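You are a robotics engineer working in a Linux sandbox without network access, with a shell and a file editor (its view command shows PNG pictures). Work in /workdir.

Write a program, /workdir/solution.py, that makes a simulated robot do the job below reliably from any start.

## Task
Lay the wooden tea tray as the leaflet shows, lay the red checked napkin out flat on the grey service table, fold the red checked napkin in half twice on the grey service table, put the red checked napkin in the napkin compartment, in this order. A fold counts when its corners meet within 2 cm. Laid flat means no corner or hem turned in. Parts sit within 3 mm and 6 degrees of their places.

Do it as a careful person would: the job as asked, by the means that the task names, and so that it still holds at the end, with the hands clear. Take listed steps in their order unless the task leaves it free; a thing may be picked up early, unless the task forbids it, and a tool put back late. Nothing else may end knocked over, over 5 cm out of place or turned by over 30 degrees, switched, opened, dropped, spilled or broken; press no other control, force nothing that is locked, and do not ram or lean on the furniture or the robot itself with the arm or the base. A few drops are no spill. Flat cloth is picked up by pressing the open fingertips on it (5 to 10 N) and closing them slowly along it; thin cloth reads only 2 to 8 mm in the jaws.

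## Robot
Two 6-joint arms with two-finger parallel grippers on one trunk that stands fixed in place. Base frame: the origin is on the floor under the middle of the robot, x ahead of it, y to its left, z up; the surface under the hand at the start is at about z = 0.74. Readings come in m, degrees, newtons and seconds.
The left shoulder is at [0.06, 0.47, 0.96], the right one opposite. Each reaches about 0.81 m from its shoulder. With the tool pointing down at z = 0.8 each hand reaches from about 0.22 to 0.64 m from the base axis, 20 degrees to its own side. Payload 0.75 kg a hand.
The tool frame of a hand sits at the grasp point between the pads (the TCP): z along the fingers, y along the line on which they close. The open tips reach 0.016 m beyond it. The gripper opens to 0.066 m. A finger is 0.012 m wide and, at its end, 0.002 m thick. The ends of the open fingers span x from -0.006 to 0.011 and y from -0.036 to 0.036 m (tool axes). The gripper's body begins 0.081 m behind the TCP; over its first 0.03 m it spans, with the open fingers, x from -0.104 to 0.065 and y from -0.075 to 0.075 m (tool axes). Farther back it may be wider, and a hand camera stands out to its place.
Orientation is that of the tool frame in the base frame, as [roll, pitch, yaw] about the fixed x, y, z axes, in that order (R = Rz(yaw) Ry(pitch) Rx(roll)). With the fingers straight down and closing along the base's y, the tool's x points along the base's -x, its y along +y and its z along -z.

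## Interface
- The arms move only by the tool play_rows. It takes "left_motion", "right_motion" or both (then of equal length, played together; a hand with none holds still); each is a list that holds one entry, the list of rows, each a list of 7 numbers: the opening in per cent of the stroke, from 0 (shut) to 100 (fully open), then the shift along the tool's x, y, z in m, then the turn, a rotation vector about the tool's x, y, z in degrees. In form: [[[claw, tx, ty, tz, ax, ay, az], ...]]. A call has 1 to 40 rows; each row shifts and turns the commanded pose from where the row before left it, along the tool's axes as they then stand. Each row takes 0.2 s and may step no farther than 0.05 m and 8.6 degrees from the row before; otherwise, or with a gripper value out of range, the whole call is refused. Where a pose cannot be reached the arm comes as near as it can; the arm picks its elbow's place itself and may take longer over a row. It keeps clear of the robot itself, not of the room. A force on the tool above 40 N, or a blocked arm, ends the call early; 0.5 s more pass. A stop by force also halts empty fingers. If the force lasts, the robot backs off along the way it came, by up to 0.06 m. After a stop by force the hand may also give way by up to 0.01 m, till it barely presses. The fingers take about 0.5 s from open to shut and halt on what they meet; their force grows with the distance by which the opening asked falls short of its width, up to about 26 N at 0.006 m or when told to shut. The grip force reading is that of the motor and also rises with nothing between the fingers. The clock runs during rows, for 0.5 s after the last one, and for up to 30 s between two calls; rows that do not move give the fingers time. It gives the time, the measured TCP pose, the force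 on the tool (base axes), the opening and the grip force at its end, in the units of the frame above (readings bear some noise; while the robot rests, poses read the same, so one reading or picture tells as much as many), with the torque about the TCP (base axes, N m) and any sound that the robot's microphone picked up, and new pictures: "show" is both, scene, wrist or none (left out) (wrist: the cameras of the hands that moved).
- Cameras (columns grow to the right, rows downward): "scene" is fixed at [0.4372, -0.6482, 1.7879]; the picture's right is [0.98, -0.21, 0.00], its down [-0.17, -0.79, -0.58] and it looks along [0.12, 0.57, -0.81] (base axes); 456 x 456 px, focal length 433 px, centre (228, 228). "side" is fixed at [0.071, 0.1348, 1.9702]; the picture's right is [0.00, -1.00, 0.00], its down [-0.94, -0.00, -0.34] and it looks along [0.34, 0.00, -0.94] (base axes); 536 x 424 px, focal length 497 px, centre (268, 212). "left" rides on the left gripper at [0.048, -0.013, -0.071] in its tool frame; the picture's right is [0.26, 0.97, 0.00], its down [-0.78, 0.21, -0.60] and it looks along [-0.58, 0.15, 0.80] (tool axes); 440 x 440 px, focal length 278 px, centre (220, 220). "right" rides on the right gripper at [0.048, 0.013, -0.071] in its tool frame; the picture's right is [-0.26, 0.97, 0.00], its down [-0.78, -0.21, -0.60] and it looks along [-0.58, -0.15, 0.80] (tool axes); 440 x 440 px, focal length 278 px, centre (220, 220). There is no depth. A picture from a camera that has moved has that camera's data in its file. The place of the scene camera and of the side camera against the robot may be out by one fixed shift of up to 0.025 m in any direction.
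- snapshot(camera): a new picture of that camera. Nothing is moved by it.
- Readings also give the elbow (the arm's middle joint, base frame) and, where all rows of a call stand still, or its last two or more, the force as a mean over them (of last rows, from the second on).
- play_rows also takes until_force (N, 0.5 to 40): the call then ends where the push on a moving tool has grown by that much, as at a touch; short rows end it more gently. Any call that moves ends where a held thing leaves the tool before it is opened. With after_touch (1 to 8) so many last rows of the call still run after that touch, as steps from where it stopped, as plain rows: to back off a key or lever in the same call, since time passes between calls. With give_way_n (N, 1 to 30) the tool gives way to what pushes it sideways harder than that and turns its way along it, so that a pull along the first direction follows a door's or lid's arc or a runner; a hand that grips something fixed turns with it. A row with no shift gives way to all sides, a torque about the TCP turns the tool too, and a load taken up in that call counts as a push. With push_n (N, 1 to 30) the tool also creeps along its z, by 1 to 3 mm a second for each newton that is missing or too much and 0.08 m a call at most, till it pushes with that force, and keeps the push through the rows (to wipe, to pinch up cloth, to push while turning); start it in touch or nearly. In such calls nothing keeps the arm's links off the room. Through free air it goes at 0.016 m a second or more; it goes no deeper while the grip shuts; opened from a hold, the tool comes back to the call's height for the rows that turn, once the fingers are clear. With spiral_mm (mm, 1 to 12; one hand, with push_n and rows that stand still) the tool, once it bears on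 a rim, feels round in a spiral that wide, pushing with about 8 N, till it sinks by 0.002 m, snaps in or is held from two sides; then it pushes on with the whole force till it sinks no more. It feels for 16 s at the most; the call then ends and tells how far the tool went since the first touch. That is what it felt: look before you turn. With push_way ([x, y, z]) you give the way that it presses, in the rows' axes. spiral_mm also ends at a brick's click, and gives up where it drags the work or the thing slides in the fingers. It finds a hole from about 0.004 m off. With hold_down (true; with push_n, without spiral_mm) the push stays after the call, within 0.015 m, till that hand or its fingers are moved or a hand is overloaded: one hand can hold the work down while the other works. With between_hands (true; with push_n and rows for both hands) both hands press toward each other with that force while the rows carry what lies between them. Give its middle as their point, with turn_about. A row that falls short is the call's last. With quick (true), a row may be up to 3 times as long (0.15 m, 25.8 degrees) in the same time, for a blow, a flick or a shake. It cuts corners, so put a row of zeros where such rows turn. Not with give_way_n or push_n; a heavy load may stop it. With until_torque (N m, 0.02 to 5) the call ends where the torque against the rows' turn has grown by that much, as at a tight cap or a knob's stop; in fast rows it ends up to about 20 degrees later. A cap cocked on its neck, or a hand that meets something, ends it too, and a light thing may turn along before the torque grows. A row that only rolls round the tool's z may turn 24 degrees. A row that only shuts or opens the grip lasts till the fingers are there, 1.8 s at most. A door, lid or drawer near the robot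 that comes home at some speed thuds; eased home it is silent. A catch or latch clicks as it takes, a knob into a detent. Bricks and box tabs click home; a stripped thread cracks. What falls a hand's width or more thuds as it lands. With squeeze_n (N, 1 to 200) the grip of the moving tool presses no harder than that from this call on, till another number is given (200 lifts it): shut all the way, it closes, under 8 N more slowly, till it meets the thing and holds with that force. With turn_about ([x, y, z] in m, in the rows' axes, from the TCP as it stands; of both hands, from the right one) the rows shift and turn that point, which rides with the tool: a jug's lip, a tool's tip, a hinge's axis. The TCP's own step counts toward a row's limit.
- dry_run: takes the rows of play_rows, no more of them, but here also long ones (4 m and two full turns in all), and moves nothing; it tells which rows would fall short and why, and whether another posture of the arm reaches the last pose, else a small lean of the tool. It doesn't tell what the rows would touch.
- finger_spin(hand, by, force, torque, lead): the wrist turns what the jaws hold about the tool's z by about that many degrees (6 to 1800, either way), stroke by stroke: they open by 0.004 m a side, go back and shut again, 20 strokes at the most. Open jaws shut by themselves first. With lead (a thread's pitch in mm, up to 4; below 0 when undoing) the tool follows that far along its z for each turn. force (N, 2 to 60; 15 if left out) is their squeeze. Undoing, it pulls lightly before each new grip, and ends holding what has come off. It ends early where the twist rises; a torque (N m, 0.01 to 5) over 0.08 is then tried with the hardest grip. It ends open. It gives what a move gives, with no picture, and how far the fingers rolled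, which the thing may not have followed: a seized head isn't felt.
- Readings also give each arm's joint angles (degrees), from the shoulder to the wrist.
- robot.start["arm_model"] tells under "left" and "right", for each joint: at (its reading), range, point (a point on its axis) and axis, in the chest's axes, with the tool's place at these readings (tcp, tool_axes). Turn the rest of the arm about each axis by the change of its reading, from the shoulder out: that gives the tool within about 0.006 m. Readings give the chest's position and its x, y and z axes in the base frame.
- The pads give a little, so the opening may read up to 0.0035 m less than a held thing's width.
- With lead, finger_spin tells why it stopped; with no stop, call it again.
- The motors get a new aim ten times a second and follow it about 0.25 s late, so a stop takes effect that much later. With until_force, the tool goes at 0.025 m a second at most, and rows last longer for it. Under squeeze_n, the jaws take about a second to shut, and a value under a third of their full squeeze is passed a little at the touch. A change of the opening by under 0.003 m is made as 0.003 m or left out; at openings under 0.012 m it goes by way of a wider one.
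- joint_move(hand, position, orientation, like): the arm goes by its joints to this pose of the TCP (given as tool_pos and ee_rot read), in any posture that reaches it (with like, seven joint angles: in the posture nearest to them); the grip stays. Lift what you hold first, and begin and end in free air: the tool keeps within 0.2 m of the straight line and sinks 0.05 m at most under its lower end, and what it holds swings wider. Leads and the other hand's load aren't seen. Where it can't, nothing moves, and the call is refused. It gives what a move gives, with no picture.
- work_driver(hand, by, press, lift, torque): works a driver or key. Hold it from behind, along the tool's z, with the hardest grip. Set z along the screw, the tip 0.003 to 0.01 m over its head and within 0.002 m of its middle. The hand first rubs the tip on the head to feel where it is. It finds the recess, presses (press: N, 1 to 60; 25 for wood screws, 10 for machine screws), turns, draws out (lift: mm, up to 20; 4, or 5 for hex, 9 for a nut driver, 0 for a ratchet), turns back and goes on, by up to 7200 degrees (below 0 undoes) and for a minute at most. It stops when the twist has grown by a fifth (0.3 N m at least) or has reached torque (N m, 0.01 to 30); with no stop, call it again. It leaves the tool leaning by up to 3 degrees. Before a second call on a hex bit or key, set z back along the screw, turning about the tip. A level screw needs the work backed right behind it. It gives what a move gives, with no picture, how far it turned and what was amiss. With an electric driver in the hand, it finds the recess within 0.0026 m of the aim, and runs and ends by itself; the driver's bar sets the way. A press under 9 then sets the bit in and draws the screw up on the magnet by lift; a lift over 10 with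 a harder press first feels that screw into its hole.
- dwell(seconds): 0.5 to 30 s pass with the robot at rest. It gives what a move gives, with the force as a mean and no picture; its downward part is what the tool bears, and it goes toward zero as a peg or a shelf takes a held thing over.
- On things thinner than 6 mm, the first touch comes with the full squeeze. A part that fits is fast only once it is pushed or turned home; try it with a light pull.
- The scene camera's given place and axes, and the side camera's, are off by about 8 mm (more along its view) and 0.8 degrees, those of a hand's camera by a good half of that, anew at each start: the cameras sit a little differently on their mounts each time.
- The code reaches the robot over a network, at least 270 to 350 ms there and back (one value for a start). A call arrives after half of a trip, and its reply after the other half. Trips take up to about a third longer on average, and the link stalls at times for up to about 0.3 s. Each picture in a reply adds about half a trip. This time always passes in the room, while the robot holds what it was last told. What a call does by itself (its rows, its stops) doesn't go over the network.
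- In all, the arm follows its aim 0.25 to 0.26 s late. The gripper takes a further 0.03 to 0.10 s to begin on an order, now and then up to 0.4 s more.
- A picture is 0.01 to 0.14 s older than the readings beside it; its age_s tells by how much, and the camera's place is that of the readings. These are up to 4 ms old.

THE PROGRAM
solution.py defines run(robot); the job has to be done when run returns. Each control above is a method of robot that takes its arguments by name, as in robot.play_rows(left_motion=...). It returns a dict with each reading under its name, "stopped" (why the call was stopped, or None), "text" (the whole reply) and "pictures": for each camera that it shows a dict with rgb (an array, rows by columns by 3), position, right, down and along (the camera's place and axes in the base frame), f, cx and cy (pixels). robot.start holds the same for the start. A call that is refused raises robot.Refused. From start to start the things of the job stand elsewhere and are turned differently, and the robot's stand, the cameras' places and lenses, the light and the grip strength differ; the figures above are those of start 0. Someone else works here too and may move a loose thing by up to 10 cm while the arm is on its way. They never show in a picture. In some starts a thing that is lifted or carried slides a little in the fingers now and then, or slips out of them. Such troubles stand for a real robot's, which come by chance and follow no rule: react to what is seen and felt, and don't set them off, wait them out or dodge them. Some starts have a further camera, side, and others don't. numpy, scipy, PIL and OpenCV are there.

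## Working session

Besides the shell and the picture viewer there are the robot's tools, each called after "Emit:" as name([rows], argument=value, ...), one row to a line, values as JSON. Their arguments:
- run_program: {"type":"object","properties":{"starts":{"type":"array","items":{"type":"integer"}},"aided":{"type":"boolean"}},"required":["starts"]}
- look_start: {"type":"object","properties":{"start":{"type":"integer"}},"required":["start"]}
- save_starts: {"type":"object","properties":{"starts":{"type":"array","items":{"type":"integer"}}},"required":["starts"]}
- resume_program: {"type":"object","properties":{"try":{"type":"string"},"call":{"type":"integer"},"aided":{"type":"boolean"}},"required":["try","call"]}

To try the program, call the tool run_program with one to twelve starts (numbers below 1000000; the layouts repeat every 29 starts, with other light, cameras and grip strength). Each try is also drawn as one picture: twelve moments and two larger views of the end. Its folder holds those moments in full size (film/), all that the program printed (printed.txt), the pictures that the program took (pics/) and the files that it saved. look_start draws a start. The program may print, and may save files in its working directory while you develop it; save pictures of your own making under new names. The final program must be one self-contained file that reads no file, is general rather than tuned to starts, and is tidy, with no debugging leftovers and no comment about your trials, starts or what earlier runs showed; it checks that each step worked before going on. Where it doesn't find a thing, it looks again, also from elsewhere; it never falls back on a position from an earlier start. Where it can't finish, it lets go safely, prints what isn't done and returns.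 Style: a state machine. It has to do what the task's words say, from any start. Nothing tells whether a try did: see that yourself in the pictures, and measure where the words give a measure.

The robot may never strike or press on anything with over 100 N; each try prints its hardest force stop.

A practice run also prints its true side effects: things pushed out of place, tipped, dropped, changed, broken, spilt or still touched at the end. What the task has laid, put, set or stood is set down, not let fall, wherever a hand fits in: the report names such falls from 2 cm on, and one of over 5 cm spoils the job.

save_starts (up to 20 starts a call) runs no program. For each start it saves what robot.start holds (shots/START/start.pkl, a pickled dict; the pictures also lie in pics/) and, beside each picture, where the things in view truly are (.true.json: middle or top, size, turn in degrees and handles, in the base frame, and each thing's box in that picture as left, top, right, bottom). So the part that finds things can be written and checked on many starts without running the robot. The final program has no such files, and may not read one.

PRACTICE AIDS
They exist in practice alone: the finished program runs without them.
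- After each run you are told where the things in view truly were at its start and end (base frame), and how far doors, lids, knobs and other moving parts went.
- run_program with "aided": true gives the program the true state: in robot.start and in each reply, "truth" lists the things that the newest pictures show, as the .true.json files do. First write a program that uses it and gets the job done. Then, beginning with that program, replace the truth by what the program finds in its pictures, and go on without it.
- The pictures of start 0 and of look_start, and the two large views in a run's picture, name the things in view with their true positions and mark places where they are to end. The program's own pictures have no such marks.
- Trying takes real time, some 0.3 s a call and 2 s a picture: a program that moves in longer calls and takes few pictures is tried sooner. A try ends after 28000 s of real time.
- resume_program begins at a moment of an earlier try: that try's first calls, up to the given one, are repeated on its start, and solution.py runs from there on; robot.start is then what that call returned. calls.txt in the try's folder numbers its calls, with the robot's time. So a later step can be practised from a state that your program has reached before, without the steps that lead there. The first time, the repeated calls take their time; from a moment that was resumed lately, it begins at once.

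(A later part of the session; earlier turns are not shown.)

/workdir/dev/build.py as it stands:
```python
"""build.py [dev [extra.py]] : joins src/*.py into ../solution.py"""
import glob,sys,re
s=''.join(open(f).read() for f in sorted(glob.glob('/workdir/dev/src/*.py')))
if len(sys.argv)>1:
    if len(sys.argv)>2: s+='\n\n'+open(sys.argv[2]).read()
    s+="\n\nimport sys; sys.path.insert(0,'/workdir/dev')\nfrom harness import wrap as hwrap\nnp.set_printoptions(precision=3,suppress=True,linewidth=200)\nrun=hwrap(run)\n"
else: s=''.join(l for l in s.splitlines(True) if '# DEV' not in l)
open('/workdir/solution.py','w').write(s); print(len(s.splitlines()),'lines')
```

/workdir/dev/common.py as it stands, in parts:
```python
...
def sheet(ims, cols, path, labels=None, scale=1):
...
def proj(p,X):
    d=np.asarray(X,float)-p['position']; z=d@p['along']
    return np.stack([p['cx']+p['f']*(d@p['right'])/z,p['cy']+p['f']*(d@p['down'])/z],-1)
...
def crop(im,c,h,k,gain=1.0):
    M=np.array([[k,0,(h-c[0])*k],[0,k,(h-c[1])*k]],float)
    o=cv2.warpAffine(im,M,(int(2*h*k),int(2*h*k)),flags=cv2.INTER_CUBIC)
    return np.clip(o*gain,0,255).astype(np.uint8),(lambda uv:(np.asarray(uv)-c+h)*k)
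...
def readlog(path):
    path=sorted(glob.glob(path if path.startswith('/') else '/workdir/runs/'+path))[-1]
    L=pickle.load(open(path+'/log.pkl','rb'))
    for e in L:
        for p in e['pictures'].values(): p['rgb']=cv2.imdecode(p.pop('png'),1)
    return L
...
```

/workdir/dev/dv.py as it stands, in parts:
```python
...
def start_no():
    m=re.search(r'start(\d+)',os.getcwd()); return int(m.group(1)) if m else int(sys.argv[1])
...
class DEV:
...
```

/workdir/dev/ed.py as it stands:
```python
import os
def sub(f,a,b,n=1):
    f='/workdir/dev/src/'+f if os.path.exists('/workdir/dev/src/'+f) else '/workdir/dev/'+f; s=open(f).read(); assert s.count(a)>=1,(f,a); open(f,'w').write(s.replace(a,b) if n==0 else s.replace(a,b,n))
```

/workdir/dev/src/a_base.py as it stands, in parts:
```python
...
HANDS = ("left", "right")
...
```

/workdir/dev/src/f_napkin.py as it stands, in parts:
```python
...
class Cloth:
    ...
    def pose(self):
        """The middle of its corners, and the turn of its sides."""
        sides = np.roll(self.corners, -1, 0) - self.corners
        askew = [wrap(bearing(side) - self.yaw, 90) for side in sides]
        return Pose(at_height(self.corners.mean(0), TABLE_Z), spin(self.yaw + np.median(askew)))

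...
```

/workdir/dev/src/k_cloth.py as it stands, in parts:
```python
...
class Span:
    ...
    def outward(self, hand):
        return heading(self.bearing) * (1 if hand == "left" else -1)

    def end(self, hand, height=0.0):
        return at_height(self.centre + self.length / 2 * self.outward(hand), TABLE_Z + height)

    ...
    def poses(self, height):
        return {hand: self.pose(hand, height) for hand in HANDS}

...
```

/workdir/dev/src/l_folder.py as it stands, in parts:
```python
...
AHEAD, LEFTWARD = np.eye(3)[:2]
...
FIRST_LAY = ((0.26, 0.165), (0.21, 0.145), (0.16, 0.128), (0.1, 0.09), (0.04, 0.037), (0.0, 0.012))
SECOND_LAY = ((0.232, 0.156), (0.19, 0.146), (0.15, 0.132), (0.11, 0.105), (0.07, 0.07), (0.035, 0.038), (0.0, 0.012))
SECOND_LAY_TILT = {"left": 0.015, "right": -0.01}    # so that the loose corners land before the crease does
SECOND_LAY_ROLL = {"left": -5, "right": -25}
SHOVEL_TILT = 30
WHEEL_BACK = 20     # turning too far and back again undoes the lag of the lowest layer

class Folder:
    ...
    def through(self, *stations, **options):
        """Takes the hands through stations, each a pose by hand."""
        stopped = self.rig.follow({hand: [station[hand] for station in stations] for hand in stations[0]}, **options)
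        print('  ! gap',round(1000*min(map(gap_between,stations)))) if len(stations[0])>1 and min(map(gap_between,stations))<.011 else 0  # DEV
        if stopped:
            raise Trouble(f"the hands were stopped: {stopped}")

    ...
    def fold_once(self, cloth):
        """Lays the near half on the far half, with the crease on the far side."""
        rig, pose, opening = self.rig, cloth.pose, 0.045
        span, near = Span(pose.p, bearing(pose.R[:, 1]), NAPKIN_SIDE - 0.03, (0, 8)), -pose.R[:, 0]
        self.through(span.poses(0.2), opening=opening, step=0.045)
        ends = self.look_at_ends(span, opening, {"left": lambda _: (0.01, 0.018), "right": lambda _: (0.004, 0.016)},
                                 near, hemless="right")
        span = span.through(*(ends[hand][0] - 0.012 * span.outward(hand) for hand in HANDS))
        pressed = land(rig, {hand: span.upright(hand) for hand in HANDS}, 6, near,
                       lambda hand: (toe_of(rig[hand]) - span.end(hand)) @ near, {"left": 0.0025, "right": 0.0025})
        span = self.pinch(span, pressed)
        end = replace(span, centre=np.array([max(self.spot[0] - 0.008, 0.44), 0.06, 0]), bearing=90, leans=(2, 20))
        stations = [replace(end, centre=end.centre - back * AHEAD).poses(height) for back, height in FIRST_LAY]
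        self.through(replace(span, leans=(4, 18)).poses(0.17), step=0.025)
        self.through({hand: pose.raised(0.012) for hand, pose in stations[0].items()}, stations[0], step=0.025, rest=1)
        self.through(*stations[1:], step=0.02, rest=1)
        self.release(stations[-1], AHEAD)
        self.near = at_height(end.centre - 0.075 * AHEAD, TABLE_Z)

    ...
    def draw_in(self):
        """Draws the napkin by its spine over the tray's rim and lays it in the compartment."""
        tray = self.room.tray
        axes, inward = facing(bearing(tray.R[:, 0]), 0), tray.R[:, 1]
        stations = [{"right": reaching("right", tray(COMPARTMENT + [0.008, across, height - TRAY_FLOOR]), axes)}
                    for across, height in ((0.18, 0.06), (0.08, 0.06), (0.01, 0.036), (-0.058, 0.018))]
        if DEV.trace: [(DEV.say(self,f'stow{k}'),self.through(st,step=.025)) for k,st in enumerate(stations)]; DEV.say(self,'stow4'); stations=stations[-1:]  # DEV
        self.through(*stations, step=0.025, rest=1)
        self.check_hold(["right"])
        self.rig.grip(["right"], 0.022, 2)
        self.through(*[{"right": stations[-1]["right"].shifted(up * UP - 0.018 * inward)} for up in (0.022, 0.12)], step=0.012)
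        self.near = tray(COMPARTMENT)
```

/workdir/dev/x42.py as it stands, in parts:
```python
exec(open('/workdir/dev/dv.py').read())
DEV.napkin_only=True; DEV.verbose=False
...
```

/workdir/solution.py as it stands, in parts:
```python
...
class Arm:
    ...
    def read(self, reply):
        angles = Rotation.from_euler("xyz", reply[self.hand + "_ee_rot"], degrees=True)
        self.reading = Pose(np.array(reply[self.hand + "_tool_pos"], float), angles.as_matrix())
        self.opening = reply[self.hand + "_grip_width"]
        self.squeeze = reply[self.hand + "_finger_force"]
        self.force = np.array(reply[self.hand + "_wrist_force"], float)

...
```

```bash
cd /workdir/dev; for s in 203 207 210 212 217 218 221 224 230 213 204 206; do d=/workdir/runs/042_start$s; echo $s $(grep -E "^V|  up|st0|st2|laid|rolls|shut w" $d/out.txt | tr '\n' ' ') "=>" $(grep saw $d/out.txt | tail -1 | sed 's/.*size//'); done
cat > t_f1v.py <<'E'
from common import *
import sys
ims=[];lab=[]
for s in sys.argv[2:]:
    L=readlog(f'{sys.argv[1]}_start{s}')
    es=[e for e in L if e['tag']=='check_first_fold' and 'left' in e['pictures']]
    e=es[0]; p=e['pictures']['left']; N=[t for t in e['truth'] if 'napkin' in t['name'] and 'red' in t['name']][0]
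    u=proj(p,N['centre']); im=crop(p['rgb'],u,150,1.1)[0]
    ims.append(np.clip(im*(110/max(im.mean(),40))**.7,0,255).astype(np.uint8)); lab.append(f"{s}")
sheet(ims,4,'/workdir/view/a.png',lab)
E
python3 t_f1v.py 042 203 207 210 212 217 218 221 224 230 213 204 206
```

```text
203 shut w 14 22 drift -1.0 -0.8 up -2,7,-4 | -22,10,3 st0 -14,9,-4 | -5,6,3 st2 -7,6,0 | -6,7,0 laid -5,7,0 | -3,6,1 rolls [0, 0] => 170,330 sides 163,330,163,314 area 0.502 hid 0.00 | T c 377,63 top 15 open 0.52 -6,7 | -3,5
207 shut w 34 19 drift 1.1 -1.3 up -8,8,-3 | -29,6,2 st0 -14,9,-3 | -11,7,3 st2 -7,6,0 | -6,7,0 laid -5,7,0 | -4,7,0 rolls [0, 0] => 172,329 sides 164,332,165,313 area 0.503 hid 0.00 | T c 378,63 top 15 open 0.53 -6,6 | -4,7
210 shut w 19 30 drift 0.1 -1.2 up 1,4,-6 | 0,4,5 st0 -6,6,-5 | -7,5,6 st2 -9,4,-1 | -1,5,0 laid -8,5,0 | 1,5,2 rolls [0, 0] => 169,329 sides 161,328,159,314 area 0.499 hid 0.00 | T c 376,59 top 15 open 0.53 -8,4 | 1,5
212 shut w 22 21 drift 0.3 -2.0 up -11,1,-8 | -5,3,5 st0 -16,3,-7 | -5,4,6 st2 -12,0,0 | 2,4,1 laid -11,0,0 | 3,4,1 rolls [0, 0] => 170,325 sides 164,326,160,312 area 0.499 hid 0.00 | T c 375,63 top 15 open 0.52 -11,0 | 3,4
217 shut w 18 18 drift 0.3 -2.3 up -3,24,-1 | -4,10,1 st0 -4,17,-1 | -4,1,4 st2 -21,6,-2 | -2,5,0 laid -13,6,0 | -1,5,1 rolls [0, 0] => 170,328 sides 164,328,163,304 area 0.496 hid 0.00 | T c 378,59 top 16 open 0.52 -13,6 | -2,5
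218 shut w 39 16 drift -1.4 -1.6 up -3,26,-4 | -8,9,4 st0 -2,25,-3 | -8,2,6 st2 -29,22,0 | -4,4,0 laid -14,5,0 | -2,4,1 rolls [0, 0] => 169,326 sides 162,327,162,308 area 0.493 hid 0.00 | T c 375,61 top 18 open 0.52 -14,5 | -2,4
221 shut w 20 20 drift 0.4 -1.7 up -9,8,-6 | -9,3,5 st0 -9,10,-4 | -8,4,4 st2 -11,9,-1 | -6,9,0 laid -3,10,0 | -7,8,0 rolls [39, -13] => 171,333 sides 163,334,160,311 area 0.498 hid 0.00 | T c 381,60 top 15 open 0.53 -3,11 | -7,8
224 shut w 18 25 drift 0.1 -0.8 up -4,4,-6 | -8,3,5 st0 -1,5,-3 | -7,5,3 st2 -7,6,0 | -3,8,0 laid -4,8,0 | -3,9,1 rolls [40, -13] => 171,332 sides 163,332,159,315 area 0.501 hid 0.00 | T c 374,63 top 16 open 0.53 -3,8 | -3,9
230 shut w 24 24 drift 0.6 -0.9 up 0,3,-8 | -11,2,6 st0 -63,34,-17 | -7,-1,4 st2 -52,38,-13 | -1,0,0 laid -70,51,0 | 0,0,1 rolls [0, 0] => 169,325 sides 161,323,161,305 area 0.485 hid 0.00 | T c 378,61 top 22 open 0.52 -72,52 | -1,0
213 shut w 18 24 drift -0.2 -1.7 up -5,12,-6 | -14,12,-8 st0 -30,15,-12 | -6,9,-8 st2 -33,24,-11 | -32,13,0 laid -39,31,0 | -12,7,0 rolls [0, 0] => 164,329 sides 159,326,159,305 area 0.494 hid 0.00 | T c 382,60 top 26 open 0.53 -39,31 | -13,7
204 shut w 18 24 drift 0.6 -2.1 up -14,-1,-6 | -28,5,29 st0 -4,-5,-1 | 0,-7,43 st2 -10,-9,-1 | -6,1,18 laid -9,-8,0 | 30,-6,0 rolls [0, 0] => 173,327 sides 164,322,163,314 area 0.500 hid 0.00 | T c 383,58 top 27 open 0.52 -9,-8 | 31,-6
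206 shut w 18 22 drift 1.0 -1.5 up -18,-2,-21 | -10,-7,6 st0 0,-3,-17 | -18,-6,7 st2 -54,7,-16 | -1,-9,5 laid -45,9,0 | 3,-11,0 rolls [0, 0] => 168,331 sides 142,319,161,310 area 0.488 hid 0.00 | T c 404,64 top 26 open 0.51 -42,13 | 2,-9
```

View /workdir/view/a.png

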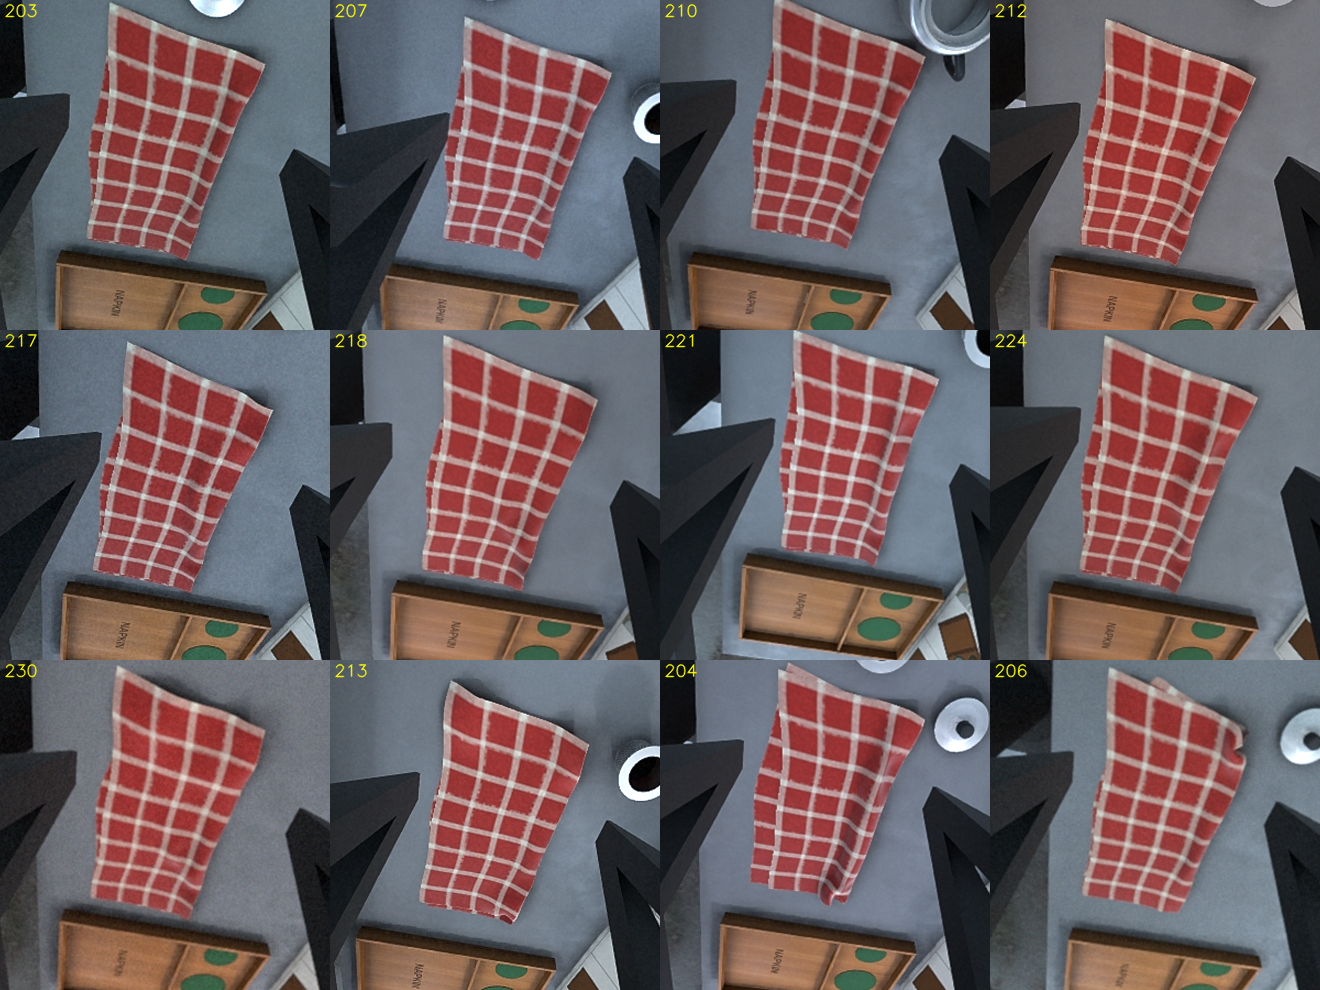

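```bash
cd /workdir/dev; python3 - <<'E'
from ed import sub
sub('l_folder.py','''SECOND_LAY = (''','''FIRST_LAY_ROLL = {"left": 45, "right": -25}          # so that the upper layer ends equally far out at both corners
SECOND_LAY = (''')
sub('l_folder.py','''        stations = [replace(end, centre=end.centre - back * AHEAD).poses(height) for back, height in FIRST_LAY]
''','''        stations = [{hand: replace(end, centre=end.centre - back * AHEAD).pose(hand, height, FIRST_LAY_ROLL[hand] * min(k / 4, 1))
                     for hand in HANDS} for k, (back, height) in enumerate(FIRST_LAY)]
''')
sub('l_folder.py','''span = span.through(*(ends[hand][0] - 0.012 * span.outward(hand) for hand in HANDS))''','''span = span.through(*(ends[hand][0] - FIRST_INSET * span.outward(hand) for hand in HANDS))''')
sub('l_folder.py','''SHOVEL_TILT = 30
''','''FIRST_INSET = 0.012
CARRY = 0.06
SHOVEL_TILT = 30
''')
sub('l_folder.py','''((0.18, 0.06), (0.08, 0.06), (0.01, 0.036), (-0.058, 0.018))''','''((0.18, CARRY), (0.08, CARRY), (0.01, 0.036), (-0.058, 0.018))''')
E
cat > x43.py <<'E'
exec(open('/workdir/dev/dv.py').read())
DEV.napkin_only=True; DEV.verbose=False; DEV.trace=True
STARTS=[203,207,210,212,217,218,221,224,230,213,204,206]
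k=STARTS.index(start_no())
if k%2: FIRST_LAY_ROLL={"left":45,"right":0}; FIRST_INSET=.008
CARRY=(.048,.08)[k//2%2]
print('V',FIRST_LAY_ROLL,FIRST_INSET,CARRY)
E
python3 build.py dev x43.py
```

```text
2017 lines
```

Emit:
run_program(starts=[203,207,210,212,217,218,221,224,230,213,204,206], aided=true)

```text
start 203: the program ran to its end; ended at 230 s after 95 calls; force stops 0; side effects: none; picture: runs/043_start203/film.png
truly, at the start (base frame, m): small steel teapot middle [0.478, 0.561, 0.78], turned -167.0 degrees; tea infuser middle [0.414, 0.401, 0.764], turned 21.0 degrees; teapot lid middle [0.389, 0.273, 0.755], turned -89.0 degrees; clay cup middle [0.594, 0.275, 0.771], turned 3.0 degrees; red checked napkin middle [0.438, 0.042, 0.74], its own corners [[0.287, 0.223, 0.741], [0.26, -0.099, 0.741], [0.582, -0.131, 0.741], [0.608, 0.191, 0.741]], 100% lying open; grey service table top [0.57, 0.09, 0.74], turned -90.0 degrees; napkin compartment top [0.369, -0.255, 0.746], turned -90.0 degrees; wooden tea tray middle [0.438, -0.255, 0.753], turned -90.0 degrees
truly, at the end (base frame, m): small steel teapot middle [0.478, 0.561, 0.78], turned -167.0 degrees; tea infuser middle [0.414, 0.401, 0.764], turned 21.0 degrees; teapot lid middle [0.389, 0.273, 0.755], turned -89.0 degrees; clay cup middle [0.594, 0.275, 0.771], turned 3.0 degrees; red checked napkin middle [0.372, -0.27, 0.75], its own corners [[0.453, -0.192, 0.747], [0.438, -0.192, 0.75], [0.439, -0.189, 0.748], [0.444, -0.188, 0.747]], 26% lying open; grey service table top [0.57, 0.09, 0.74], turned -90.0 degrees; napkin compartment top [0.369, -0.255, 0.746], turned -90.0 degrees; wooden tea tray middle [0.438, -0.255, 0.753], turned -90.0 degrees
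V {'left': 45, 'right': -25} 0.012 0.048
Done. | real 552

start 207: the program ran to its end; ended at 238 s after 98 calls; force stops 1, the hardest at 46 N; side effects: none; picture: runs/043_start207/film.png
truly, at the start (base frame, m): small steel teapot middle [0.674, 0.226, 0.78], turned 164.0 degrees; tea infuser middle [0.432, 0.202, 0.764], turned 110.0 degrees; teapot lid middle [0.312, 0.279, 0.755], turned -58.0 degrees; clay cup middle [0.292, 0.39, 0.771], turned -156.0 degrees; red checked napkin middle [0.374, 0.016, 0.74], its own corners [[0.199, 0.174, 0.741], [0.218, -0.148, 0.741], [0.541, -0.136, 0.741], [0.522, 0.187, 0.741]], 100% lying open; grey service table top [0.52, 0.04, 0.74], turned -90.0 degrees; napkin compartment top [0.319, -0.305, 0.746], turned -90.0 degrees; wooden tea tray middle [0.388, -0.305, 0.753], turned -90.0 degrees; tea tray leaflet middle [0.714, -0.095, 0.873], turned -101.0 degrees
truly, at the end (base frame, m): small steel teapot middle [0.674, 0.226, 0.78], turned 164.0 degrees; tea infuser middle [0.526, 0.189, 0.764], turned 111.0 degrees; teapot lid middle [0.312, 0.279, 0.755], turned -58.0 degrees; clay cup middle [0.292, 0.39, 0.771], turned -156.0 degrees; red checked napkin middle [0.319, -0.319, 0.751], its own corners [[0.398, -0.246, 0.747], [0.386, -0.244, 0.75], [0.392, -0.239, 0.748], [0.392, -0.24, 0.747]], 25% lying open; grey service table top [0.52, 0.04, 0.74], turned -90.0 degrees; napkin compartment top [0.319, -0.305, 0.746], turned -90.0 degrees; wooden tea tray middle [0.388, -0.305, 0.753], turned -90.0 degrees
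V {'left': 45, 'right': 0} 0.008 0.048
Done. | real 567

start 210: the program ran to its end; ended at 331 s after 150 calls; force stops 0; side effects: none; picture: runs/043_start210/film.png
truly, at the start (base frame, m): small steel teapot middle [0.444, 0.266, 0.78], turned -73.0 degrees; tea infuser middle [0.314, 0.29, 0.764], turned 110.0 degrees; teapot lid middle [0.454, 0.403, 0.755], turned -89.0 degrees; clay cup middle [0.693, 0.258, 0.771], turned 122.0 degrees; red checked napkin middle [0.438, 0.034, 0.74], its own corners [[0.239, 0.162, 0.741], [0.31, -0.154, 0.741], [0.626, -0.089, 0.741], [0.555, 0.226, 0.741]], 100% lying open; grey service table top [0.52, 0.04, 0.74], turned -90.0 degrees; napkin compartment top [0.319, -0.305, 0.746], turned -90.0 degrees; wooden tea tray middle [0.388, -0.305, 0.753], turned -90.0 degrees; tea tray leaflet middle [0.751, -0.067, 0.873], turned -90.0 degrees
truly, at the end (base frame, m): small steel teapot middle [0.424, 0.294, 0.78], turned -52.0 degrees; tea infuser middle [0.314, 0.29, 0.764], turned 110.0 degrees; teapot lid middle [0.454, 0.403, 0.755], turned -89.0 degrees; clay cup middle [0.693, 0.258, 0.771], turned 122.0 degrees; red checked napkin middle [0.321, -0.303, 0.75], its own corners [[0.391, -0.218, 0.747], [0.38, -0.227, 0.751], [0.382, -0.214, 0.748], [0.387, -0.214, 0.747]], 27% lying open; grey service table top [0.52, 0.04, 0.74], turned -90.0 degrees; napkin compartment top [0.319, -0.305, 0.746], turned -90.0 degrees; wooden tea tray middle [0.388, -0.305, 0.753], turned -90.0 degrees
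V {'left': 45, 'right': -25} 0.012 0.08
Done. | real 679

start 212: the program ran to its end; ended at 316 s after 142 calls; force stops 0; side effects: none; picture: runs/043_start212/film.png
truly, at the start (base frame, m): small steel teapot middle [0.533, 0.534, 0.78], turned -125.0 degrees; tea infuser middle [0.425, 0.307, 0.764], turned 35.0 degrees; teapot lid middle [0.285, 0.337, 0.755], turned 0.0 degrees; clay cup middle [0.36, 0.516, 0.771], turned 153.0 degrees; red checked napkin middle [0.439, 0.065, 0.74], its own corners [[0.236, 0.186, 0.741], [0.317, -0.126, 0.741], [0.631, -0.052, 0.741], [0.55, 0.261, 0.741]], 100% lying open; grey service table top [0.57, 0.09, 0.74], turned -90.0 degrees; napkin compartment top [0.369, -0.255, 0.746], turned -90.0 degrees; wooden tea tray middle [0.438, -0.255, 0.753], turned -90.0 degrees
truly, at the end (base frame, m): small steel teapot middle [0.533, 0.534, 0.78], turned -125.0 degrees; tea infuser middle [0.425, 0.307, 0.764], turned 35.0 degrees; teapot lid middle [0.285, 0.337, 0.755], turned 0.0 degrees; clay cup middle [0.36, 0.516, 0.771], turned 153.0 degrees; red checked napkin middle [0.375, -0.266, 0.75], its own corners [[0.441, -0.188, 0.747], [0.451, -0.19, 0.749], [0.466, -0.193, 0.747], [0.438, -0.189, 0.748]], 28% lying open; grey service table top [0.57, 0.09, 0.74], turned -90.0 degrees; napkin compartment top [0.369, -0.255, 0.746], turned -90.0 degrees; wooden tea tray middle [0.438, -0.255, 0.753], turned -90.0 degrees
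V {'left': 45, 'right': 0} 0.008 0.08
Done. | real 702

start 217: the program ran to its end; ended at 260 s after 111 calls; force stops 0; side effects: none; picture: runs/043_start217/film.png
truly, at the start (base frame, m): small steel teapot middle [0.459, 0.448, 0.78], turned -82.0 degrees; tea infuser middle [0.294, 0.391, 0.764], turned 102.0 degrees; teapot lid middle [0.433, 0.311, 0.755], turned 35.0 degrees; clay cup middle [0.323, 0.486, 0.771], turned -23.0 degrees; red checked napkin middle [0.386, 0.087, 0.74], its own corners [[0.193, 0.219, 0.729], [0.252, -0.097, 0.741], [0.57, -0.041, 0.741], [0.509, 0.276, 0.741]], 100% lying open; grey service table top [0.57, 0.09, 0.74], turned -90.0 degrees; napkin compartment top [0.369, -0.255, 0.746], turned -90.0 degrees; wooden tea tray middle [0.438, -0.255, 0.753], turned -90.0 degrees; tea tray leaflet middle [0.756, -0.062, 0.873], turned -95.0 degrees
truly, at the end (base frame, m): small steel teapot middle [0.459, 0.448, 0.78], turned -82.0 degrees; tea infuser middle [0.294, 0.391, 0.764], turned 102.0 degrees; teapot lid middle [0.433, 0.311, 0.755], turned 35.0 degrees; clay cup middle [0.323, 0.486, 0.771], turned -23.0 degrees; red checked napkin middle [0.375, -0.254, 0.75], its own corners [[0.457, -0.181, 0.747], [0.452, -0.186, 0.749], [0.447, -0.171, 0.749], [0.447, -0.183, 0.748]], 26% lying open; grey service table top [0.57, 0.09, 0.74], turned -90.0 degrees; napkin compartment top [0.369, -0.255, 0.746], turned -90.0 degrees; wooden tea tray middle [0.438, -0.255, 0.753], turned -90.0 degrees
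V {'left': 45, 'right': -25} 0.012 0.048
Done. | real 571

start 218: the program ran to its end; ended at 251 s after 108 calls; force stops 0; side effects: none; picture: runs/043_start218/film.png
truly, at the start (base frame, m): small steel teapot middle [0.591, 0.38, 0.78], turned -140.0 degrees; tea infuser middle [0.345, 0.328, 0.764], turned -103.0 degrees; teapot lid middle [0.457, 0.404, 0.755], turned -177.0 degrees; clay cup middle [0.439, 0.546, 0.771], turned 44.0 degrees; red checked napkin middle [0.467, 0.069, 0.74], its own corners [[0.267, 0.196, 0.741], [0.339, -0.119, 0.741], [0.655, -0.053, 0.746], [0.583, 0.262, 0.741]], 100% lying open; grey service table top [0.57, 0.09, 0.74], turned -90.0 degrees; napkin compartment top [0.369, -0.255, 0.746], turned -90.0 degrees; wooden tea tray middle [0.438, -0.255, 0.753], turned -90.0 degrees
truly, at the end (base frame, m): small steel teapot middle [0.591, 0.38, 0.78], turned -140.0 degrees; tea infuser middle [0.345, 0.328, 0.764], turned -103.0 degrees; teapot lid middle [0.457, 0.404, 0.755], turned -177.0 degrees; clay cup middle [0.439, 0.546, 0.771], turned 44.0 degrees; red checked napkin middle [0.363, -0.269, 0.753], its own corners [[0.431, -0.196, 0.747], [0.414, -0.182, 0.749], [0.432, -0.185, 0.747], [0.413, -0.188, 0.747]], 24% lying open; grey service table top [0.57, 0.09, 0.74], turned -90.0 degrees; napkin compartment top [0.369, -0.255, 0.746], turned -90.0 degrees; wooden tea tray middle [0.438, -0.255, 0.753], turned -90.0 degrees
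V {'left': 45, 'right': 0} 0.008 0.048
Done. | real 594

start 221: the program ran to its end; ended at 280 s after 118 calls; force stops 0; side effects: none; picture: runs/043_start221/film.png
truly, at the start (base frame, m): small steel teapot middle [0.497, 0.481, 0.78], turned 83.0 degrees; tea infuser middle [0.475, 0.278, 0.764], turned 87.0 degrees; teapot lid middle [0.439, 0.614, 0.755], turned -130.0 degrees; clay cup middle [0.295, 0.311, 0.771], turned -60.0 degrees; red checked napkin middle [0.394, 0.062, 0.74], its own corners [[0.315, 0.284, 0.741], [0.189, -0.007, 0.715], [0.465, -0.132, 0.771], [0.604, 0.142, 0.741]], 100% lying open; grey service table top [0.57, 0.09, 0.74], turned -90.0 degrees; napkin compartment top [0.369, -0.255, 0.746], turned -90.0 degrees; wooden tea tray middle [0.438, -0.255, 0.753], turned -90.0 degrees
truly, at the end (base frame, m): small steel teapot middle [0.497, 0.481, 0.78], turned 83.0 degrees; tea infuser middle [0.475, 0.278, 0.764], turned 87.0 degrees; teapot lid middle [0.439, 0.614, 0.755], turned -130.0 degrees; clay cup middle [0.295, 0.311, 0.771], turned -60.0 degrees; red checked napkin middle [0.369, -0.257, 0.751], its own corners [[0.444, -0.178, 0.747], [0.436, -0.179, 0.749], [0.432, -0.162, 0.747], [0.453, -0.197, 0.747]], 29% lying open; grey service table top [0.57, 0.09, 0.74], turned -90.0 degrees; napkin compartment top [0.369, -0.255, 0.746], turned -90.0 degrees; wooden tea tray middle [0.438, -0.255, 0.753], turned -90.0 degrees
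V {'left': 45, 'right': -25} 0.012 0.08
Done. | real 635

start 224: the program ran to its end; ended at 243 s after 104 calls; force stops 0; side effects: none; picture: runs/043_start224/film.png
truly, at the start (base frame, m): small steel teapot middle [0.551, 0.509, 0.78], turned -7.0 degrees; tea infuser middle [0.471, 0.34, 0.764], turned 47.0 degrees; teapot lid middle [0.632, 0.29, 0.755], turned 68.0 degrees; clay cup middle [0.289, 0.48, 0.771], turned 123.0 degrees; red checked napkin middle [0.452, 0.127, 0.74], its own corners [[0.279, 0.287, 0.741], [0.294, -0.035, 0.741], [0.617, -0.027, 0.741], [0.602, 0.296, 0.741]], 100% lying open; grey service table top [0.57, 0.09, 0.74], turned -90.0 degrees; napkin compartment top [0.369, -0.255, 0.746], turned -90.0 degrees; wooden tea tray middle [0.438, -0.255, 0.753], turned -90.0 degrees
truly, at the end (base frame, m): small steel teapot middle [0.551, 0.509, 0.78], turned -7.0 degrees; tea infuser middle [0.471, 0.34, 0.764], turned 47.0 degrees; teapot lid middle [0.632, 0.29, 0.755], turned 68.0 degrees; clay cup middle [0.289, 0.48, 0.771], turned 123.0 degrees; red checked napkin middle [0.366, -0.266, 0.752], its own corners [[0.441, -0.185, 0.747], [0.425, -0.188, 0.75], [0.437, -0.188, 0.749], [0.442, -0.187, 0.747]], 25% lying open; grey service table top [0.57, 0.09, 0.74], turned -90.0 degrees; napkin compartment top [0.369, -0.255, 0.746], turned -90.0 degrees; wooden tea tray middle [0.438, -0.255, 0.753], turned -90.0 degrees
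V {'left': 45, 'right': 0} 0.008 0.08
Done. | real 545

start 230: the program ran to its end; ended at 257 s after 106 calls; force stops 0; side effects: none; picture: runs/043_start230/film.png
truly, at the start (base frame, m): small steel teapot middle [0.645, 0.434, 0.78], turned -173.0 degrees; tea infuser middle [0.492, 0.446, 0.764], turned -17.0 degrees; teapot lid middle [0.299, 0.42, 0.755], turned -92.0 degrees; clay cup middle [0.571, 0.315, 0.771], turned 63.0 degrees; red checked napkin middle [0.411, 0.093, 0.74], its own corners [[0.216, 0.228, 0.741], [0.276, -0.09, 0.741], [0.595, -0.036, 0.741], [0.535, 0.281, 0.741]], 100% lying open; grey service table top [0.57, 0.09, 0.74], turned -90.0 degrees; napkin compartment top [0.369, -0.255, 0.746], turned -90.0 degrees; wooden tea tray middle [0.438, -0.255, 0.753], turned -90.0 degrees
truly, at the end (base frame, m): small steel teapot middle [0.645, 0.434, 0.78], turned -173.0 degrees; tea infuser middle [0.492, 0.446, 0.764], turned -17.0 degrees; teapot lid middle [0.299, 0.42, 0.755], turned -92.0 degrees; clay cup middle [0.571, 0.315, 0.771], turned 63.0 degrees; red checked napkin middle [0.37, -0.26, 0.75], its own corners [[0.453, -0.183, 0.747], [0.438, -0.185, 0.75], [0.439, -0.183, 0.749], [0.445, -0.183, 0.748]], 26% lying open; grey service table top [0.57, 0.09, 0.74], turned -90.0 degrees; napkin compartment top [0.369, -0.255, 0.746], turned -90.0 degrees; wooden tea tray middle [0.438, -0.255, 0.753], turned -90.0 degrees
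V {'left': 45, 'right': -25} 0.012 0.048
Done. | real 578

start 213: the program ran to its end; ended at 272 s after 117 calls; force stops 1, the hardest at 40 N; side effects: none; picture: runs/043_start213/film.png
truly, at the start (base frame, m): small steel teapot middle [0.668, 0.233, 0.78], turned 18.0 degrees; tea infuser middle [0.474, 0.214, 0.764], turned -36.0 degrees; teapot lid middle [0.388, 0.38, 0.755], turned 98.0 degrees; clay cup middle [0.506, 0.352, 0.771], turned -106.0 degrees; red checked napkin middle [0.382, -0.008, 0.74], its own corners [[0.198, 0.141, 0.741], [0.233, -0.18, 0.741], [0.555, -0.151, 0.741], [0.52, 0.17, 0.741]], 100% lying open; grey service table top [0.52, 0.04, 0.74], turned -90.0 degrees; napkin compartment top [0.319, -0.305, 0.746], turned -90.0 degrees; wooden tea tray middle [0.388, -0.305, 0.753], turned -90.0 degrees
truly, at the end (base frame, m): small steel teapot middle [0.668, 0.233, 0.78], turned 18.0 degrees; tea infuser middle [0.567, 0.198, 0.764], turned -34.0 degrees; teapot lid middle [0.388, 0.38, 0.755], turned 98.0 degrees; clay cup middle [0.506, 0.352, 0.771], turned -106.0 degrees; red checked napkin middle [0.321, -0.309, 0.75], its own corners [[0.397, -0.232, 0.747], [0.397, -0.238, 0.75], [0.397, -0.235, 0.749], [0.399, -0.233, 0.747]], 26% lying open; grey service table top [0.52, 0.04, 0.74], turned -90.0 degrees; napkin compartment top [0.319, -0.305, 0.746], turned -90.0 degrees; wooden tea tray middle [0.388, -0.305, 0.753], turned -90.0 degrees
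V {'left': 45, 'right': 0} 0.008 0.048
Done. | real 638

start 204: the program ran to its end; ended at 219 s after 94 calls; force stops 0; side effects: none; picture: runs/043_start204/film.png
truly, at the start (base frame, m): small steel teapot middle [0.582, 0.383, 0.78], turned -118.0 degrees; tea infuser middle [0.389, 0.274, 0.764], turned -2.0 degrees; teapot lid middle [0.504, 0.215, 0.755], turned 153.0 degrees; clay cup middle [0.332, 0.457, 0.771], turned 33.0 degrees; red checked napkin middle [0.413, 0.005, 0.74], its own corners [[0.242, 0.167, 0.741], [0.253, -0.156, 0.741], [0.576, -0.151, 0.741], [0.564, 0.172, 0.741]], 100% lying open; grey service table top [0.57, 0.04, 0.74], turned -90.0 degrees; napkin compartment top [0.369, -0.305, 0.746], turned -90.0 degrees; wooden tea tray middle [0.438, -0.305, 0.753], turned -90.0 degrees
truly, at the end (base frame, m): small steel teapot middle [0.582, 0.383, 0.78], turned -118.0 degrees; tea infuser middle [0.389, 0.274, 0.764], turned -2.0 degrees; teapot lid middle [0.507, 0.214, 0.755], turned 152.0 degrees; clay cup middle [0.332, 0.457, 0.771], turned 33.0 degrees; red checked napkin middle [0.374, -0.314, 0.75], its own corners [[0.456, -0.235, 0.747], [0.44, -0.238, 0.75], [0.444, -0.236, 0.749], [0.449, -0.234, 0.748]], 26% lying open; grey service table top [0.57, 0.04, 0.74], turned -90.0 degrees; napkin compartment top [0.369, -0.305, 0.746], turned -90.0 degrees; wooden tea tray middle [0.438, -0.305, 0.753], turned -90.0 degrees
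V {'left': 45, 'right': -25} 0.012 0.08
Done. | real 543

start 206: the program ran to its end; ended at 252 s after 112 calls; force stops 0; side effects: none; picture: runs/043_start206/film.png
truly, at the start (base frame, m): small steel teapot middle [0.762, 0.454, 0.78], turned 132.0 degrees; tea infuser middle [0.436, 0.349, 0.764], turned -46.0 degrees; teapot lid middle [0.539, 0.218, 0.755], turned -156.0 degrees; clay cup middle [0.579, 0.334, 0.771], turned -178.0 degrees; red checked napkin middle [0.46, 0.023, 0.74], its own corners [[0.298, 0.195, 0.741], [0.291, -0.128, 0.741], [0.613, -0.142, 0.741], [0.621, 0.181, 0.741]], 100% lying open; grey service table top [0.62, 0.04, 0.74], turned -90.0 degrees; napkin compartment top [0.419, -0.305, 0.746], turned -90.0 degrees
truly, at the end (base frame, m): small steel teapot middle [0.762, 0.454, 0.78], turned 132.0 degrees; tea infuser middle [0.436, 0.349, 0.764], turned -46.0 degrees; teapot lid middle [0.539, 0.218, 0.755], turned -156.0 degrees; clay cup middle [0.579, 0.334, 0.771], turned -178.0 degrees; red checked napkin middle [0.417, -0.32, 0.751], its own corners [[0.496, -0.246, 0.747], [0.488, -0.245, 0.75], [0.491, -0.241, 0.749], [0.482, -0.237, 0.747]], 26% lying open; grey service table top [0.62, 0.04, 0.74], turned -90.0 degrees; napkin compartment top [0.419, -0.305, 0.746], turned -90.0 degrees; wooden tea tray middle [0.488, -0.305, 0.753], turned -90.0 degrees
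V {'left': 45, 'right': 0} 0.008 0.08
Done. | real 597
```

```bash
cd /workdir/dev; python3 t_all.py 043; for s in 203 207 210 212 217 218 221 224 230 213 204 206; do d=/workdir/runs/043_start$s; echo $s $(grep -E "^V" $d/out.txt| cut -c12-) $(grep -E "balanced|stripes|held w|shut w" $d/out.txt | tail -4 | tr '\n' ' ') $(grep -A1 "held w" $d/out.txt | tail -1 | sed 's/.*top//' | cut -c1-4) "|" $(grep -E "^[a-z_]+:" $d/out.txt | tr '\n' ' '); done; for s in 207 213; do grep -n -i -E "stop" /workdir/runs/043_start$s/calls.txt | cut -c1-250; done
```

```text
043/203 F1  -4   8  -3   6 st 14 | a   5   2  -1  -5 b  -6   0   4   2 M 13 | a   9   1  -4  -6 b  -2   2   1  -1 M 15 | 0-1:  11  13  12  13  15  15  15  15
043/204 F1  -4   7  -1   6 st 14 | a   9   1  -1  -9 b  -7   1   4   2 M 20 | a   9   2  -3  -7 b   0   2  -0  -2 M 17 | 0-1:  17  16  15  15  14  16  16  16
043/206 F1  -1   8   1   8 st 18 | a   3 -10   4   3 b  -7   4   4  -1 M 17 | a   7  -7   2  -1 b  -4   6   1  -3 M 17 | 0-1:  -0   2   5   7   9   9   8   8
043/207 F1  -6   6  -1   6 st 15 | a   4  -1   2  -5 b  -4   1   3   0 M 10 | a   6   0   0  -6 b  -4   2   3  -2 M 13 | 0-1:   9   8  10   9  12  12  12  12
043/210 F1  -4   6   1   7 st 15 | a   1   4   1  -6 b  -5   0   2   2 M 10 | a   6   3  -2  -6 b  -1   4   5  -8 M 15 | 0-1:   7   9   7   8  10  12  12  12
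043/212 F1  -5   4   4   6 st 18 | a  -9 -10  17   1 b  -1   0  -1   1 M 27 | a  -8 -11  17   2 b   2   1  -3  -0 M 28 | 0-1: -10  -7  -7  -8 -11 -10 -10 -10
043/213 F1  -4   6  -1   8 st 16 | a  -2   4   2  -3 b  -5   0   3   1 M  9 | a  -1   1  -0  -0 b   2   2  -1  -4 M  7 | 0-1:   1   1  -2  -3   0   1  -0  -0
043/217 F1  -7   9  -7   9 st 12 | a  -2  -4  -1   6 b  -3  -3  10  -3 M 15 | a   6  -4  -4   1 b  -1  -3   9  -6 M 16 | 0-1:  -8  -6  -3  -2   3   5   5   5
043/218 F1  -2   6   1   9 st 16 | a   3 -10  13  -6 b -11   0   2   8 M 24 | a   7  -9  10  -8 b  -9   1   1   7 M 22 | 0-1:   9   6   8   9  14  14  15  15
043/221 F1  -3  14  -9  13 st 12 | a  -2  12  -7  -3 b  -4 -18  19   3 M 42 | a   3  11  -9  -5 b   1 -18  17   0 M 41 | 0-1:   0   4   4   5   8   8   8   8
043/224 F1  -1   8  -1   8 st 14 | a   3   7   3 -14 b  -5  -7   4   8 M 26 | a   5   6   1 -11 b   2  -0  -1  -0 M 17 | 0-1:  17  16  16  16  15  16  16  16
043/230 F1  -4   8  -5   7 st 13 | a   4   1  -3  -2 b  -6   1   5  -0 M 13 | a   9   1  -5  -6 b   0   0   1  -1 M 15 | 0-1:   6   8   6   6  14  14  15  15
203 balanced -2.2 0.3 along -0.5 0.7 (6, 20) shut w 22 47 drift 1.1 -0.9 stripes 19,-27 held w 22 43 25 |
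207 balanced -0.2 5.1 along -2.0 2.0 (4, 20) shut w 25 40 drift -0.7 -0.2 stripes 18,-25 held w 22 40 33 |
210 balanced -1.2 4.3 along -0.3 2.3 (8, 20) shut w 24 46 drift -0.1 -0.0 stripes 19,-26 held w 19 38 26 | fold_once: a pinch hasn't taken the napkin as it should
212 balanced 0.3 2.8 along 0.9 2.0 (4, 24) shut w 24 29 drift 0.7 -0.6 stripes 8,-26 held w 24 24 23 | fold_again: a pinch hasn't taken the napkin as it should
217 balanced -0.5 1.9 along 1.4 1.2 (4, 20) shut w 22 34 drift -1.2 -0.9 stripes 20,-25 held w 16 32 32 |
218 balanced -1.2 0.4 along 1.8 2.2 (6, 20) shut w 42 34 drift -1.3 0.0 stripes 19,-26 held w 26 21 31 |
221 balanced 0.0 4.1 along 1.9 0.3 (4, 20) shut w 17 41 drift 0.2 0.5 stripes 20,-26 held w 17 34 28 |
224 balanced -1.5 2.6 along 1.0 0.2 (8, 20) shut w 16 21 drift -1.6 -1.2 stripes 19,-26 held w 16 16 28 |
230 balanced 0.3 0.4 along -1.6 -1.0 (10, 18) shut w 28 46 drift -1.5 0.5 stripes 19,-26 held w 18 46 28 |
213 balanced -0.5 2.8 along -0.6 3.0 (6, 20) shut w 21 36 drift -1.1 -0.3 stripes 19,-26 held w 21 33 28 | fold_once: the hands were stopped: stopped in row 4 (left hand): the force on the tool passed its limit at 40 N (the readings are from after the stop); the commanded pose is now the measured one
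204 balanced -0.7 3.9 along -0.4 0.9 (4, 20) shut w 32 46 drift -0.2 -0.3 stripes 20,-25 held w 18 38 28 |
206 balanced 0.3 4.0 along -0.3 2.1 (4, 22) shut w 40 45 drift -0.7 -0.9 stripes 20,-27 held w 15 40 25 |
```

```bash
cd /workdir/dev; for s in 207 213; do head -16 /workdir/runs/043_start$s/out.txt | cut -c1-150; python3 - <<E
from common import *
L=readlog('043_start$s')
for i,e in enumerate(L):
    if e.get('stopped'): print(i,e['tag'],e['stopped'][:60],e['left_tool_pos'],e['left_ee_rot'],e['left_wrist_force'],e['right_tool_pos'],e['right_wrist_force'], {k:v for k,v in e.get('args',{}).items() if 'motion' not in k})
E
done; cat common.py | head -40; cat harness.py
```

```text
  saw4 c 374,13 yaw 2 size 334,331 sides 324,323,324,324 area 0.993 hid 0.01 | T c 374,16 top 2 open 1.0 sides 323,323,323,324
   drag left 131,135 0 by 6,-30
   drag right -111,-135 0 by -9,-22
  saw4 c 374,-9 yaw 0 size 332,330 sides 324,325,326,323 area 0.989 hid 0.00 | T c 374,-7 top 1 open 1.0 sides 322,324,323,324
   end left reach 8.5 strip 3.0 offset 2.8 1
   end right reach 21.0 strip 25.0 offset -4.2 1
   land 0.3 -0.0
   shut w 28 25 drift 0.3 -1.9
  saw2 c 377,60 yaw -1 size 172,329 sides 165,331,163,312 area 0.501 hid 0.00 | T c 378,60 top 16 open 0.53 -6,6 | -1,6
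   end left reach 1.0 strip 19.5 offset -1.0 1
   end right reach 15.0 strip 15.0 offset 2.3 1
   land -0.5 2.7
   balanced -0.2 5.1 along -2.0 2.0 (4, 20)
   shut w 25 40 drift -0.7 -0.2
   stripes 18,-25
  ! gap 10
26 fold_once stopped in row 1 (left hand): the force on the tool passed i [0.444, 0.188, 0.7908] [-142.1, 2.1, 90.0] [-3.8, 2.4, 0.9] [0.4384, -0.0873, 0.7664] [1.4, 1.4, 0.5] {}
  saw8 c 377,-7 yaw 5 size 337,330 sides 326,321,323,325 area 0.993 hid 0.00 | T c 382,-8 top 2 open 1.0 sides 323,323,323,323
   drag left -111,135 -10 by 6,13
   drag right -111,-135 -20 by -27,7
  saw10 c 367,-8 yaw 0 size 330,330 sides 321,320,324,324 area 0.983 hid 0.01 | T c 369,-10 top 2 open 1.0 sides 318,321,321,324
   end left reach 8.5 strip 3.0 offset 2.3 1
   end right reach 21.0 strip 25.0 offset -3.7 1
   land 0.1 -1.5
   shut w 42 24 drift -0.8 -2.3
fold_once: the hands were stopped: stopped in row 4 (left hand): the force on the tool passed its limit at 40 N (the readings are from after the stop)
  saw2 c 371,63 yaw 1 size 174,333 sides 164,337,163,312 area 0.502 hid 0.00 | T c 375,57 top 16 open 0.54 -4,6 | -1,8
   end left reach -0.5 strip 19.0 offset 4.3 1
   end right reach 15.0 strip 15.5 offset -0.5 1
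   land -3.2 0.9
   land -0.5 1.4
   balanced -0.5 2.8 along -0.6 3.0 (6, 20)
   shut w 21 36 drift -1.1 -0.3
34 fold_once stopped in row 4 (left hand): the force on the tool passed i [0.4636, 0.1967, 0.7836] [-140.6, 4.6, 92.5] [6.4, -3.2, 5.2] [0.4675, -0.0921, 0.791] [2.4, 1.8, 0.5] {}
import pickle, json, glob, os, numpy as np, cv2
from PIL import Image, ImageDraw
def load(s):
    return pickle.load(open(f'/workdir/shots/{s}/start.pkl','rb'))
def truth(s):
    d={}
    for f in glob.glob(f'/workdir/shots/{s}/pics/*.true.json'):
        for t in json.load(open(f))['things']: d[t['name']]=t
    return d
def sheet(ims, cols, path, labels=None, scale=1):
    ims=[np.asarray(i) for i in ims]
    ims=[np.dstack([i]*3) if i.ndim==2 else i for i in ims]
    if scale!=1: ims=[cv2.resize(i,None,fx=scale,fy=scale,interpolation=cv2.INTER_CUBIC if scale>1 else cv2.INTER_AREA) for i in ims]
    h=max(i.shape[0] for i in ims); w=max(i.shape[1] for i in ims)
    rows=(len(ims)+cols-1)//cols
    S=np.zeros((rows*h,cols*w,3),np.uint8)
    for k,i in enumerate(ims):
        r,c=divmod(k,cols); S[r*h:r*h+i.shape[0],c*w:c*w+i.shape[1]]=i
        if labels: cv2.putText(S,str(labels[k]),(c*w+4,r*h+16),0,0.55,(255,255,0),1,cv2.LINE_AA)
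    Image.fromarray(S).save(path)
def proj(p,X):
    d=np.asarray(X,float)-p['position']; z=d@p['along']
    return np.stack([p['cx']+p['f']*(d@p['right'])/z,p['cy']+p['f']*(d@p['down'])/z],-1)
def back(p,uv,z):
    uv=np.asarray(uv,float)
    d=np.asarray(p['along'])+((uv[...,0:1]-p['cx'])*p['right']+(uv[...,1:2]-p['cy'])*p['down'])/p['f']
    return p['position']+d*((z-p['position'][2])/d[...,2:3])
def circ(c,r,z,n=64):
    a=np.linspace(0,2*np.pi,n,endpoint=False); return np.stack([c[0]+r*np.cos(a),c[1]+r*np.sin(a),np.full(n,z)],1)
def crop(im,c,h,k,gain=1.0):
    M=np.array([[k,0,(h-c[0])*k],[0,k,(h-c[1])*k]],float)
    o=cv2.warpAffine(im,M,(int(2*h*k),int(2*h*k)),flags=cv2.INTER_CUBIC)
    return np.clip(o*gain,0,255).astype(np.uint8),(lambda uv:(np.asarray(uv)-c+h)*k)
def dots(im,uv,col=(255,255,0),r=1):
    for u in np.asarray(uv).reshape(-1,2):
        if np.all(np.abs(u)<1e4): cv2.circle(im,(int(round(u[0]*16)),int(round(u[1]*16))),r*16,col,-1,cv2.LINE_AA,4)
def ortho(p,x0,x1,y0,y1,z,res=0.001):
    """rows: x falling, columns: y falling (as the robot sees it)"""
    X,Y=np.meshgrid(np.arange(x1,x0,-res),np.arange(y1,y0,-res),indexing='ij')
    uv=proj(p,np.stack([X,Y,np.full_like(X,z)],-1)).astype(np.float32)
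"""Development only: records every reply of the robot."""
import pickle, time, sys, traceback, numpy as np, cv2
class Rec:
    def __init__(s,robot):
        s._r=robot; s.truth={}; s.fresh={}; s.start=robot.start; s.Refused=robot.Refused; s.log=[]; s.tag='start'; s.n=0; s.last=robot.start
        s._add('start',{},robot.start,0)
    def _add(s,name,kw,r,dt):
        e={k:v for k,v in r.items() if k!='pictures'}
        e['pictures']={c:dict({k:v for k,v in p.items() if k!='rgb'},png=cv2.imencode('.png',p['rgb'],[cv2.IMWRITE_PNG_COMPRESSION,1])[1]) for c,p in r.get('pictures',{}).items()}
        e.update(call=name,kw=kw,tag=s.tag,real=dt,n=s.n)
        if name=='snapshot':
            for k,v in s.last.items():
                if k not in e: e[k]=v
        else: s.last={k:v for k,v in r.items() if k not in('pictures','truth')}
        if 'truth' in r: s.truth={**s.truth,**{t['name']:t for t in r['truth']}}; s.fresh={t['name']:t for t in r['truth']}
        s.log.append(e)
    def note(s,**kw): s.log[-1].setdefault('notes',{}).update(kw)
    def __getattr__(s,name):
        f=getattr(s._r,name)
        def g(**kw):
            t=time.time(); r=f(**kw); s.n+=1; s._add(name,kw,r,time.time()-t); return r
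        return g
    def save(s): pickle.dump(s.log,open('log.pkl','wb'))
def wrap(fn):
    def run(robot):
        r=Rec(robot); out=sys.stdout; f=open('out.txt','w'); sys.stdout=f; t=time.time()
        try: fn(r)
        except Exception: traceback.print_exc(file=f); traceback.print_exc(file=out)
        finally:
            sys.stdout=out; f.close(); r.save()
            L=open('out.txt').read().strip().split('\n'); print(L[-1][:200],'| real %.0f'%(time.time()-t))
    return run
```

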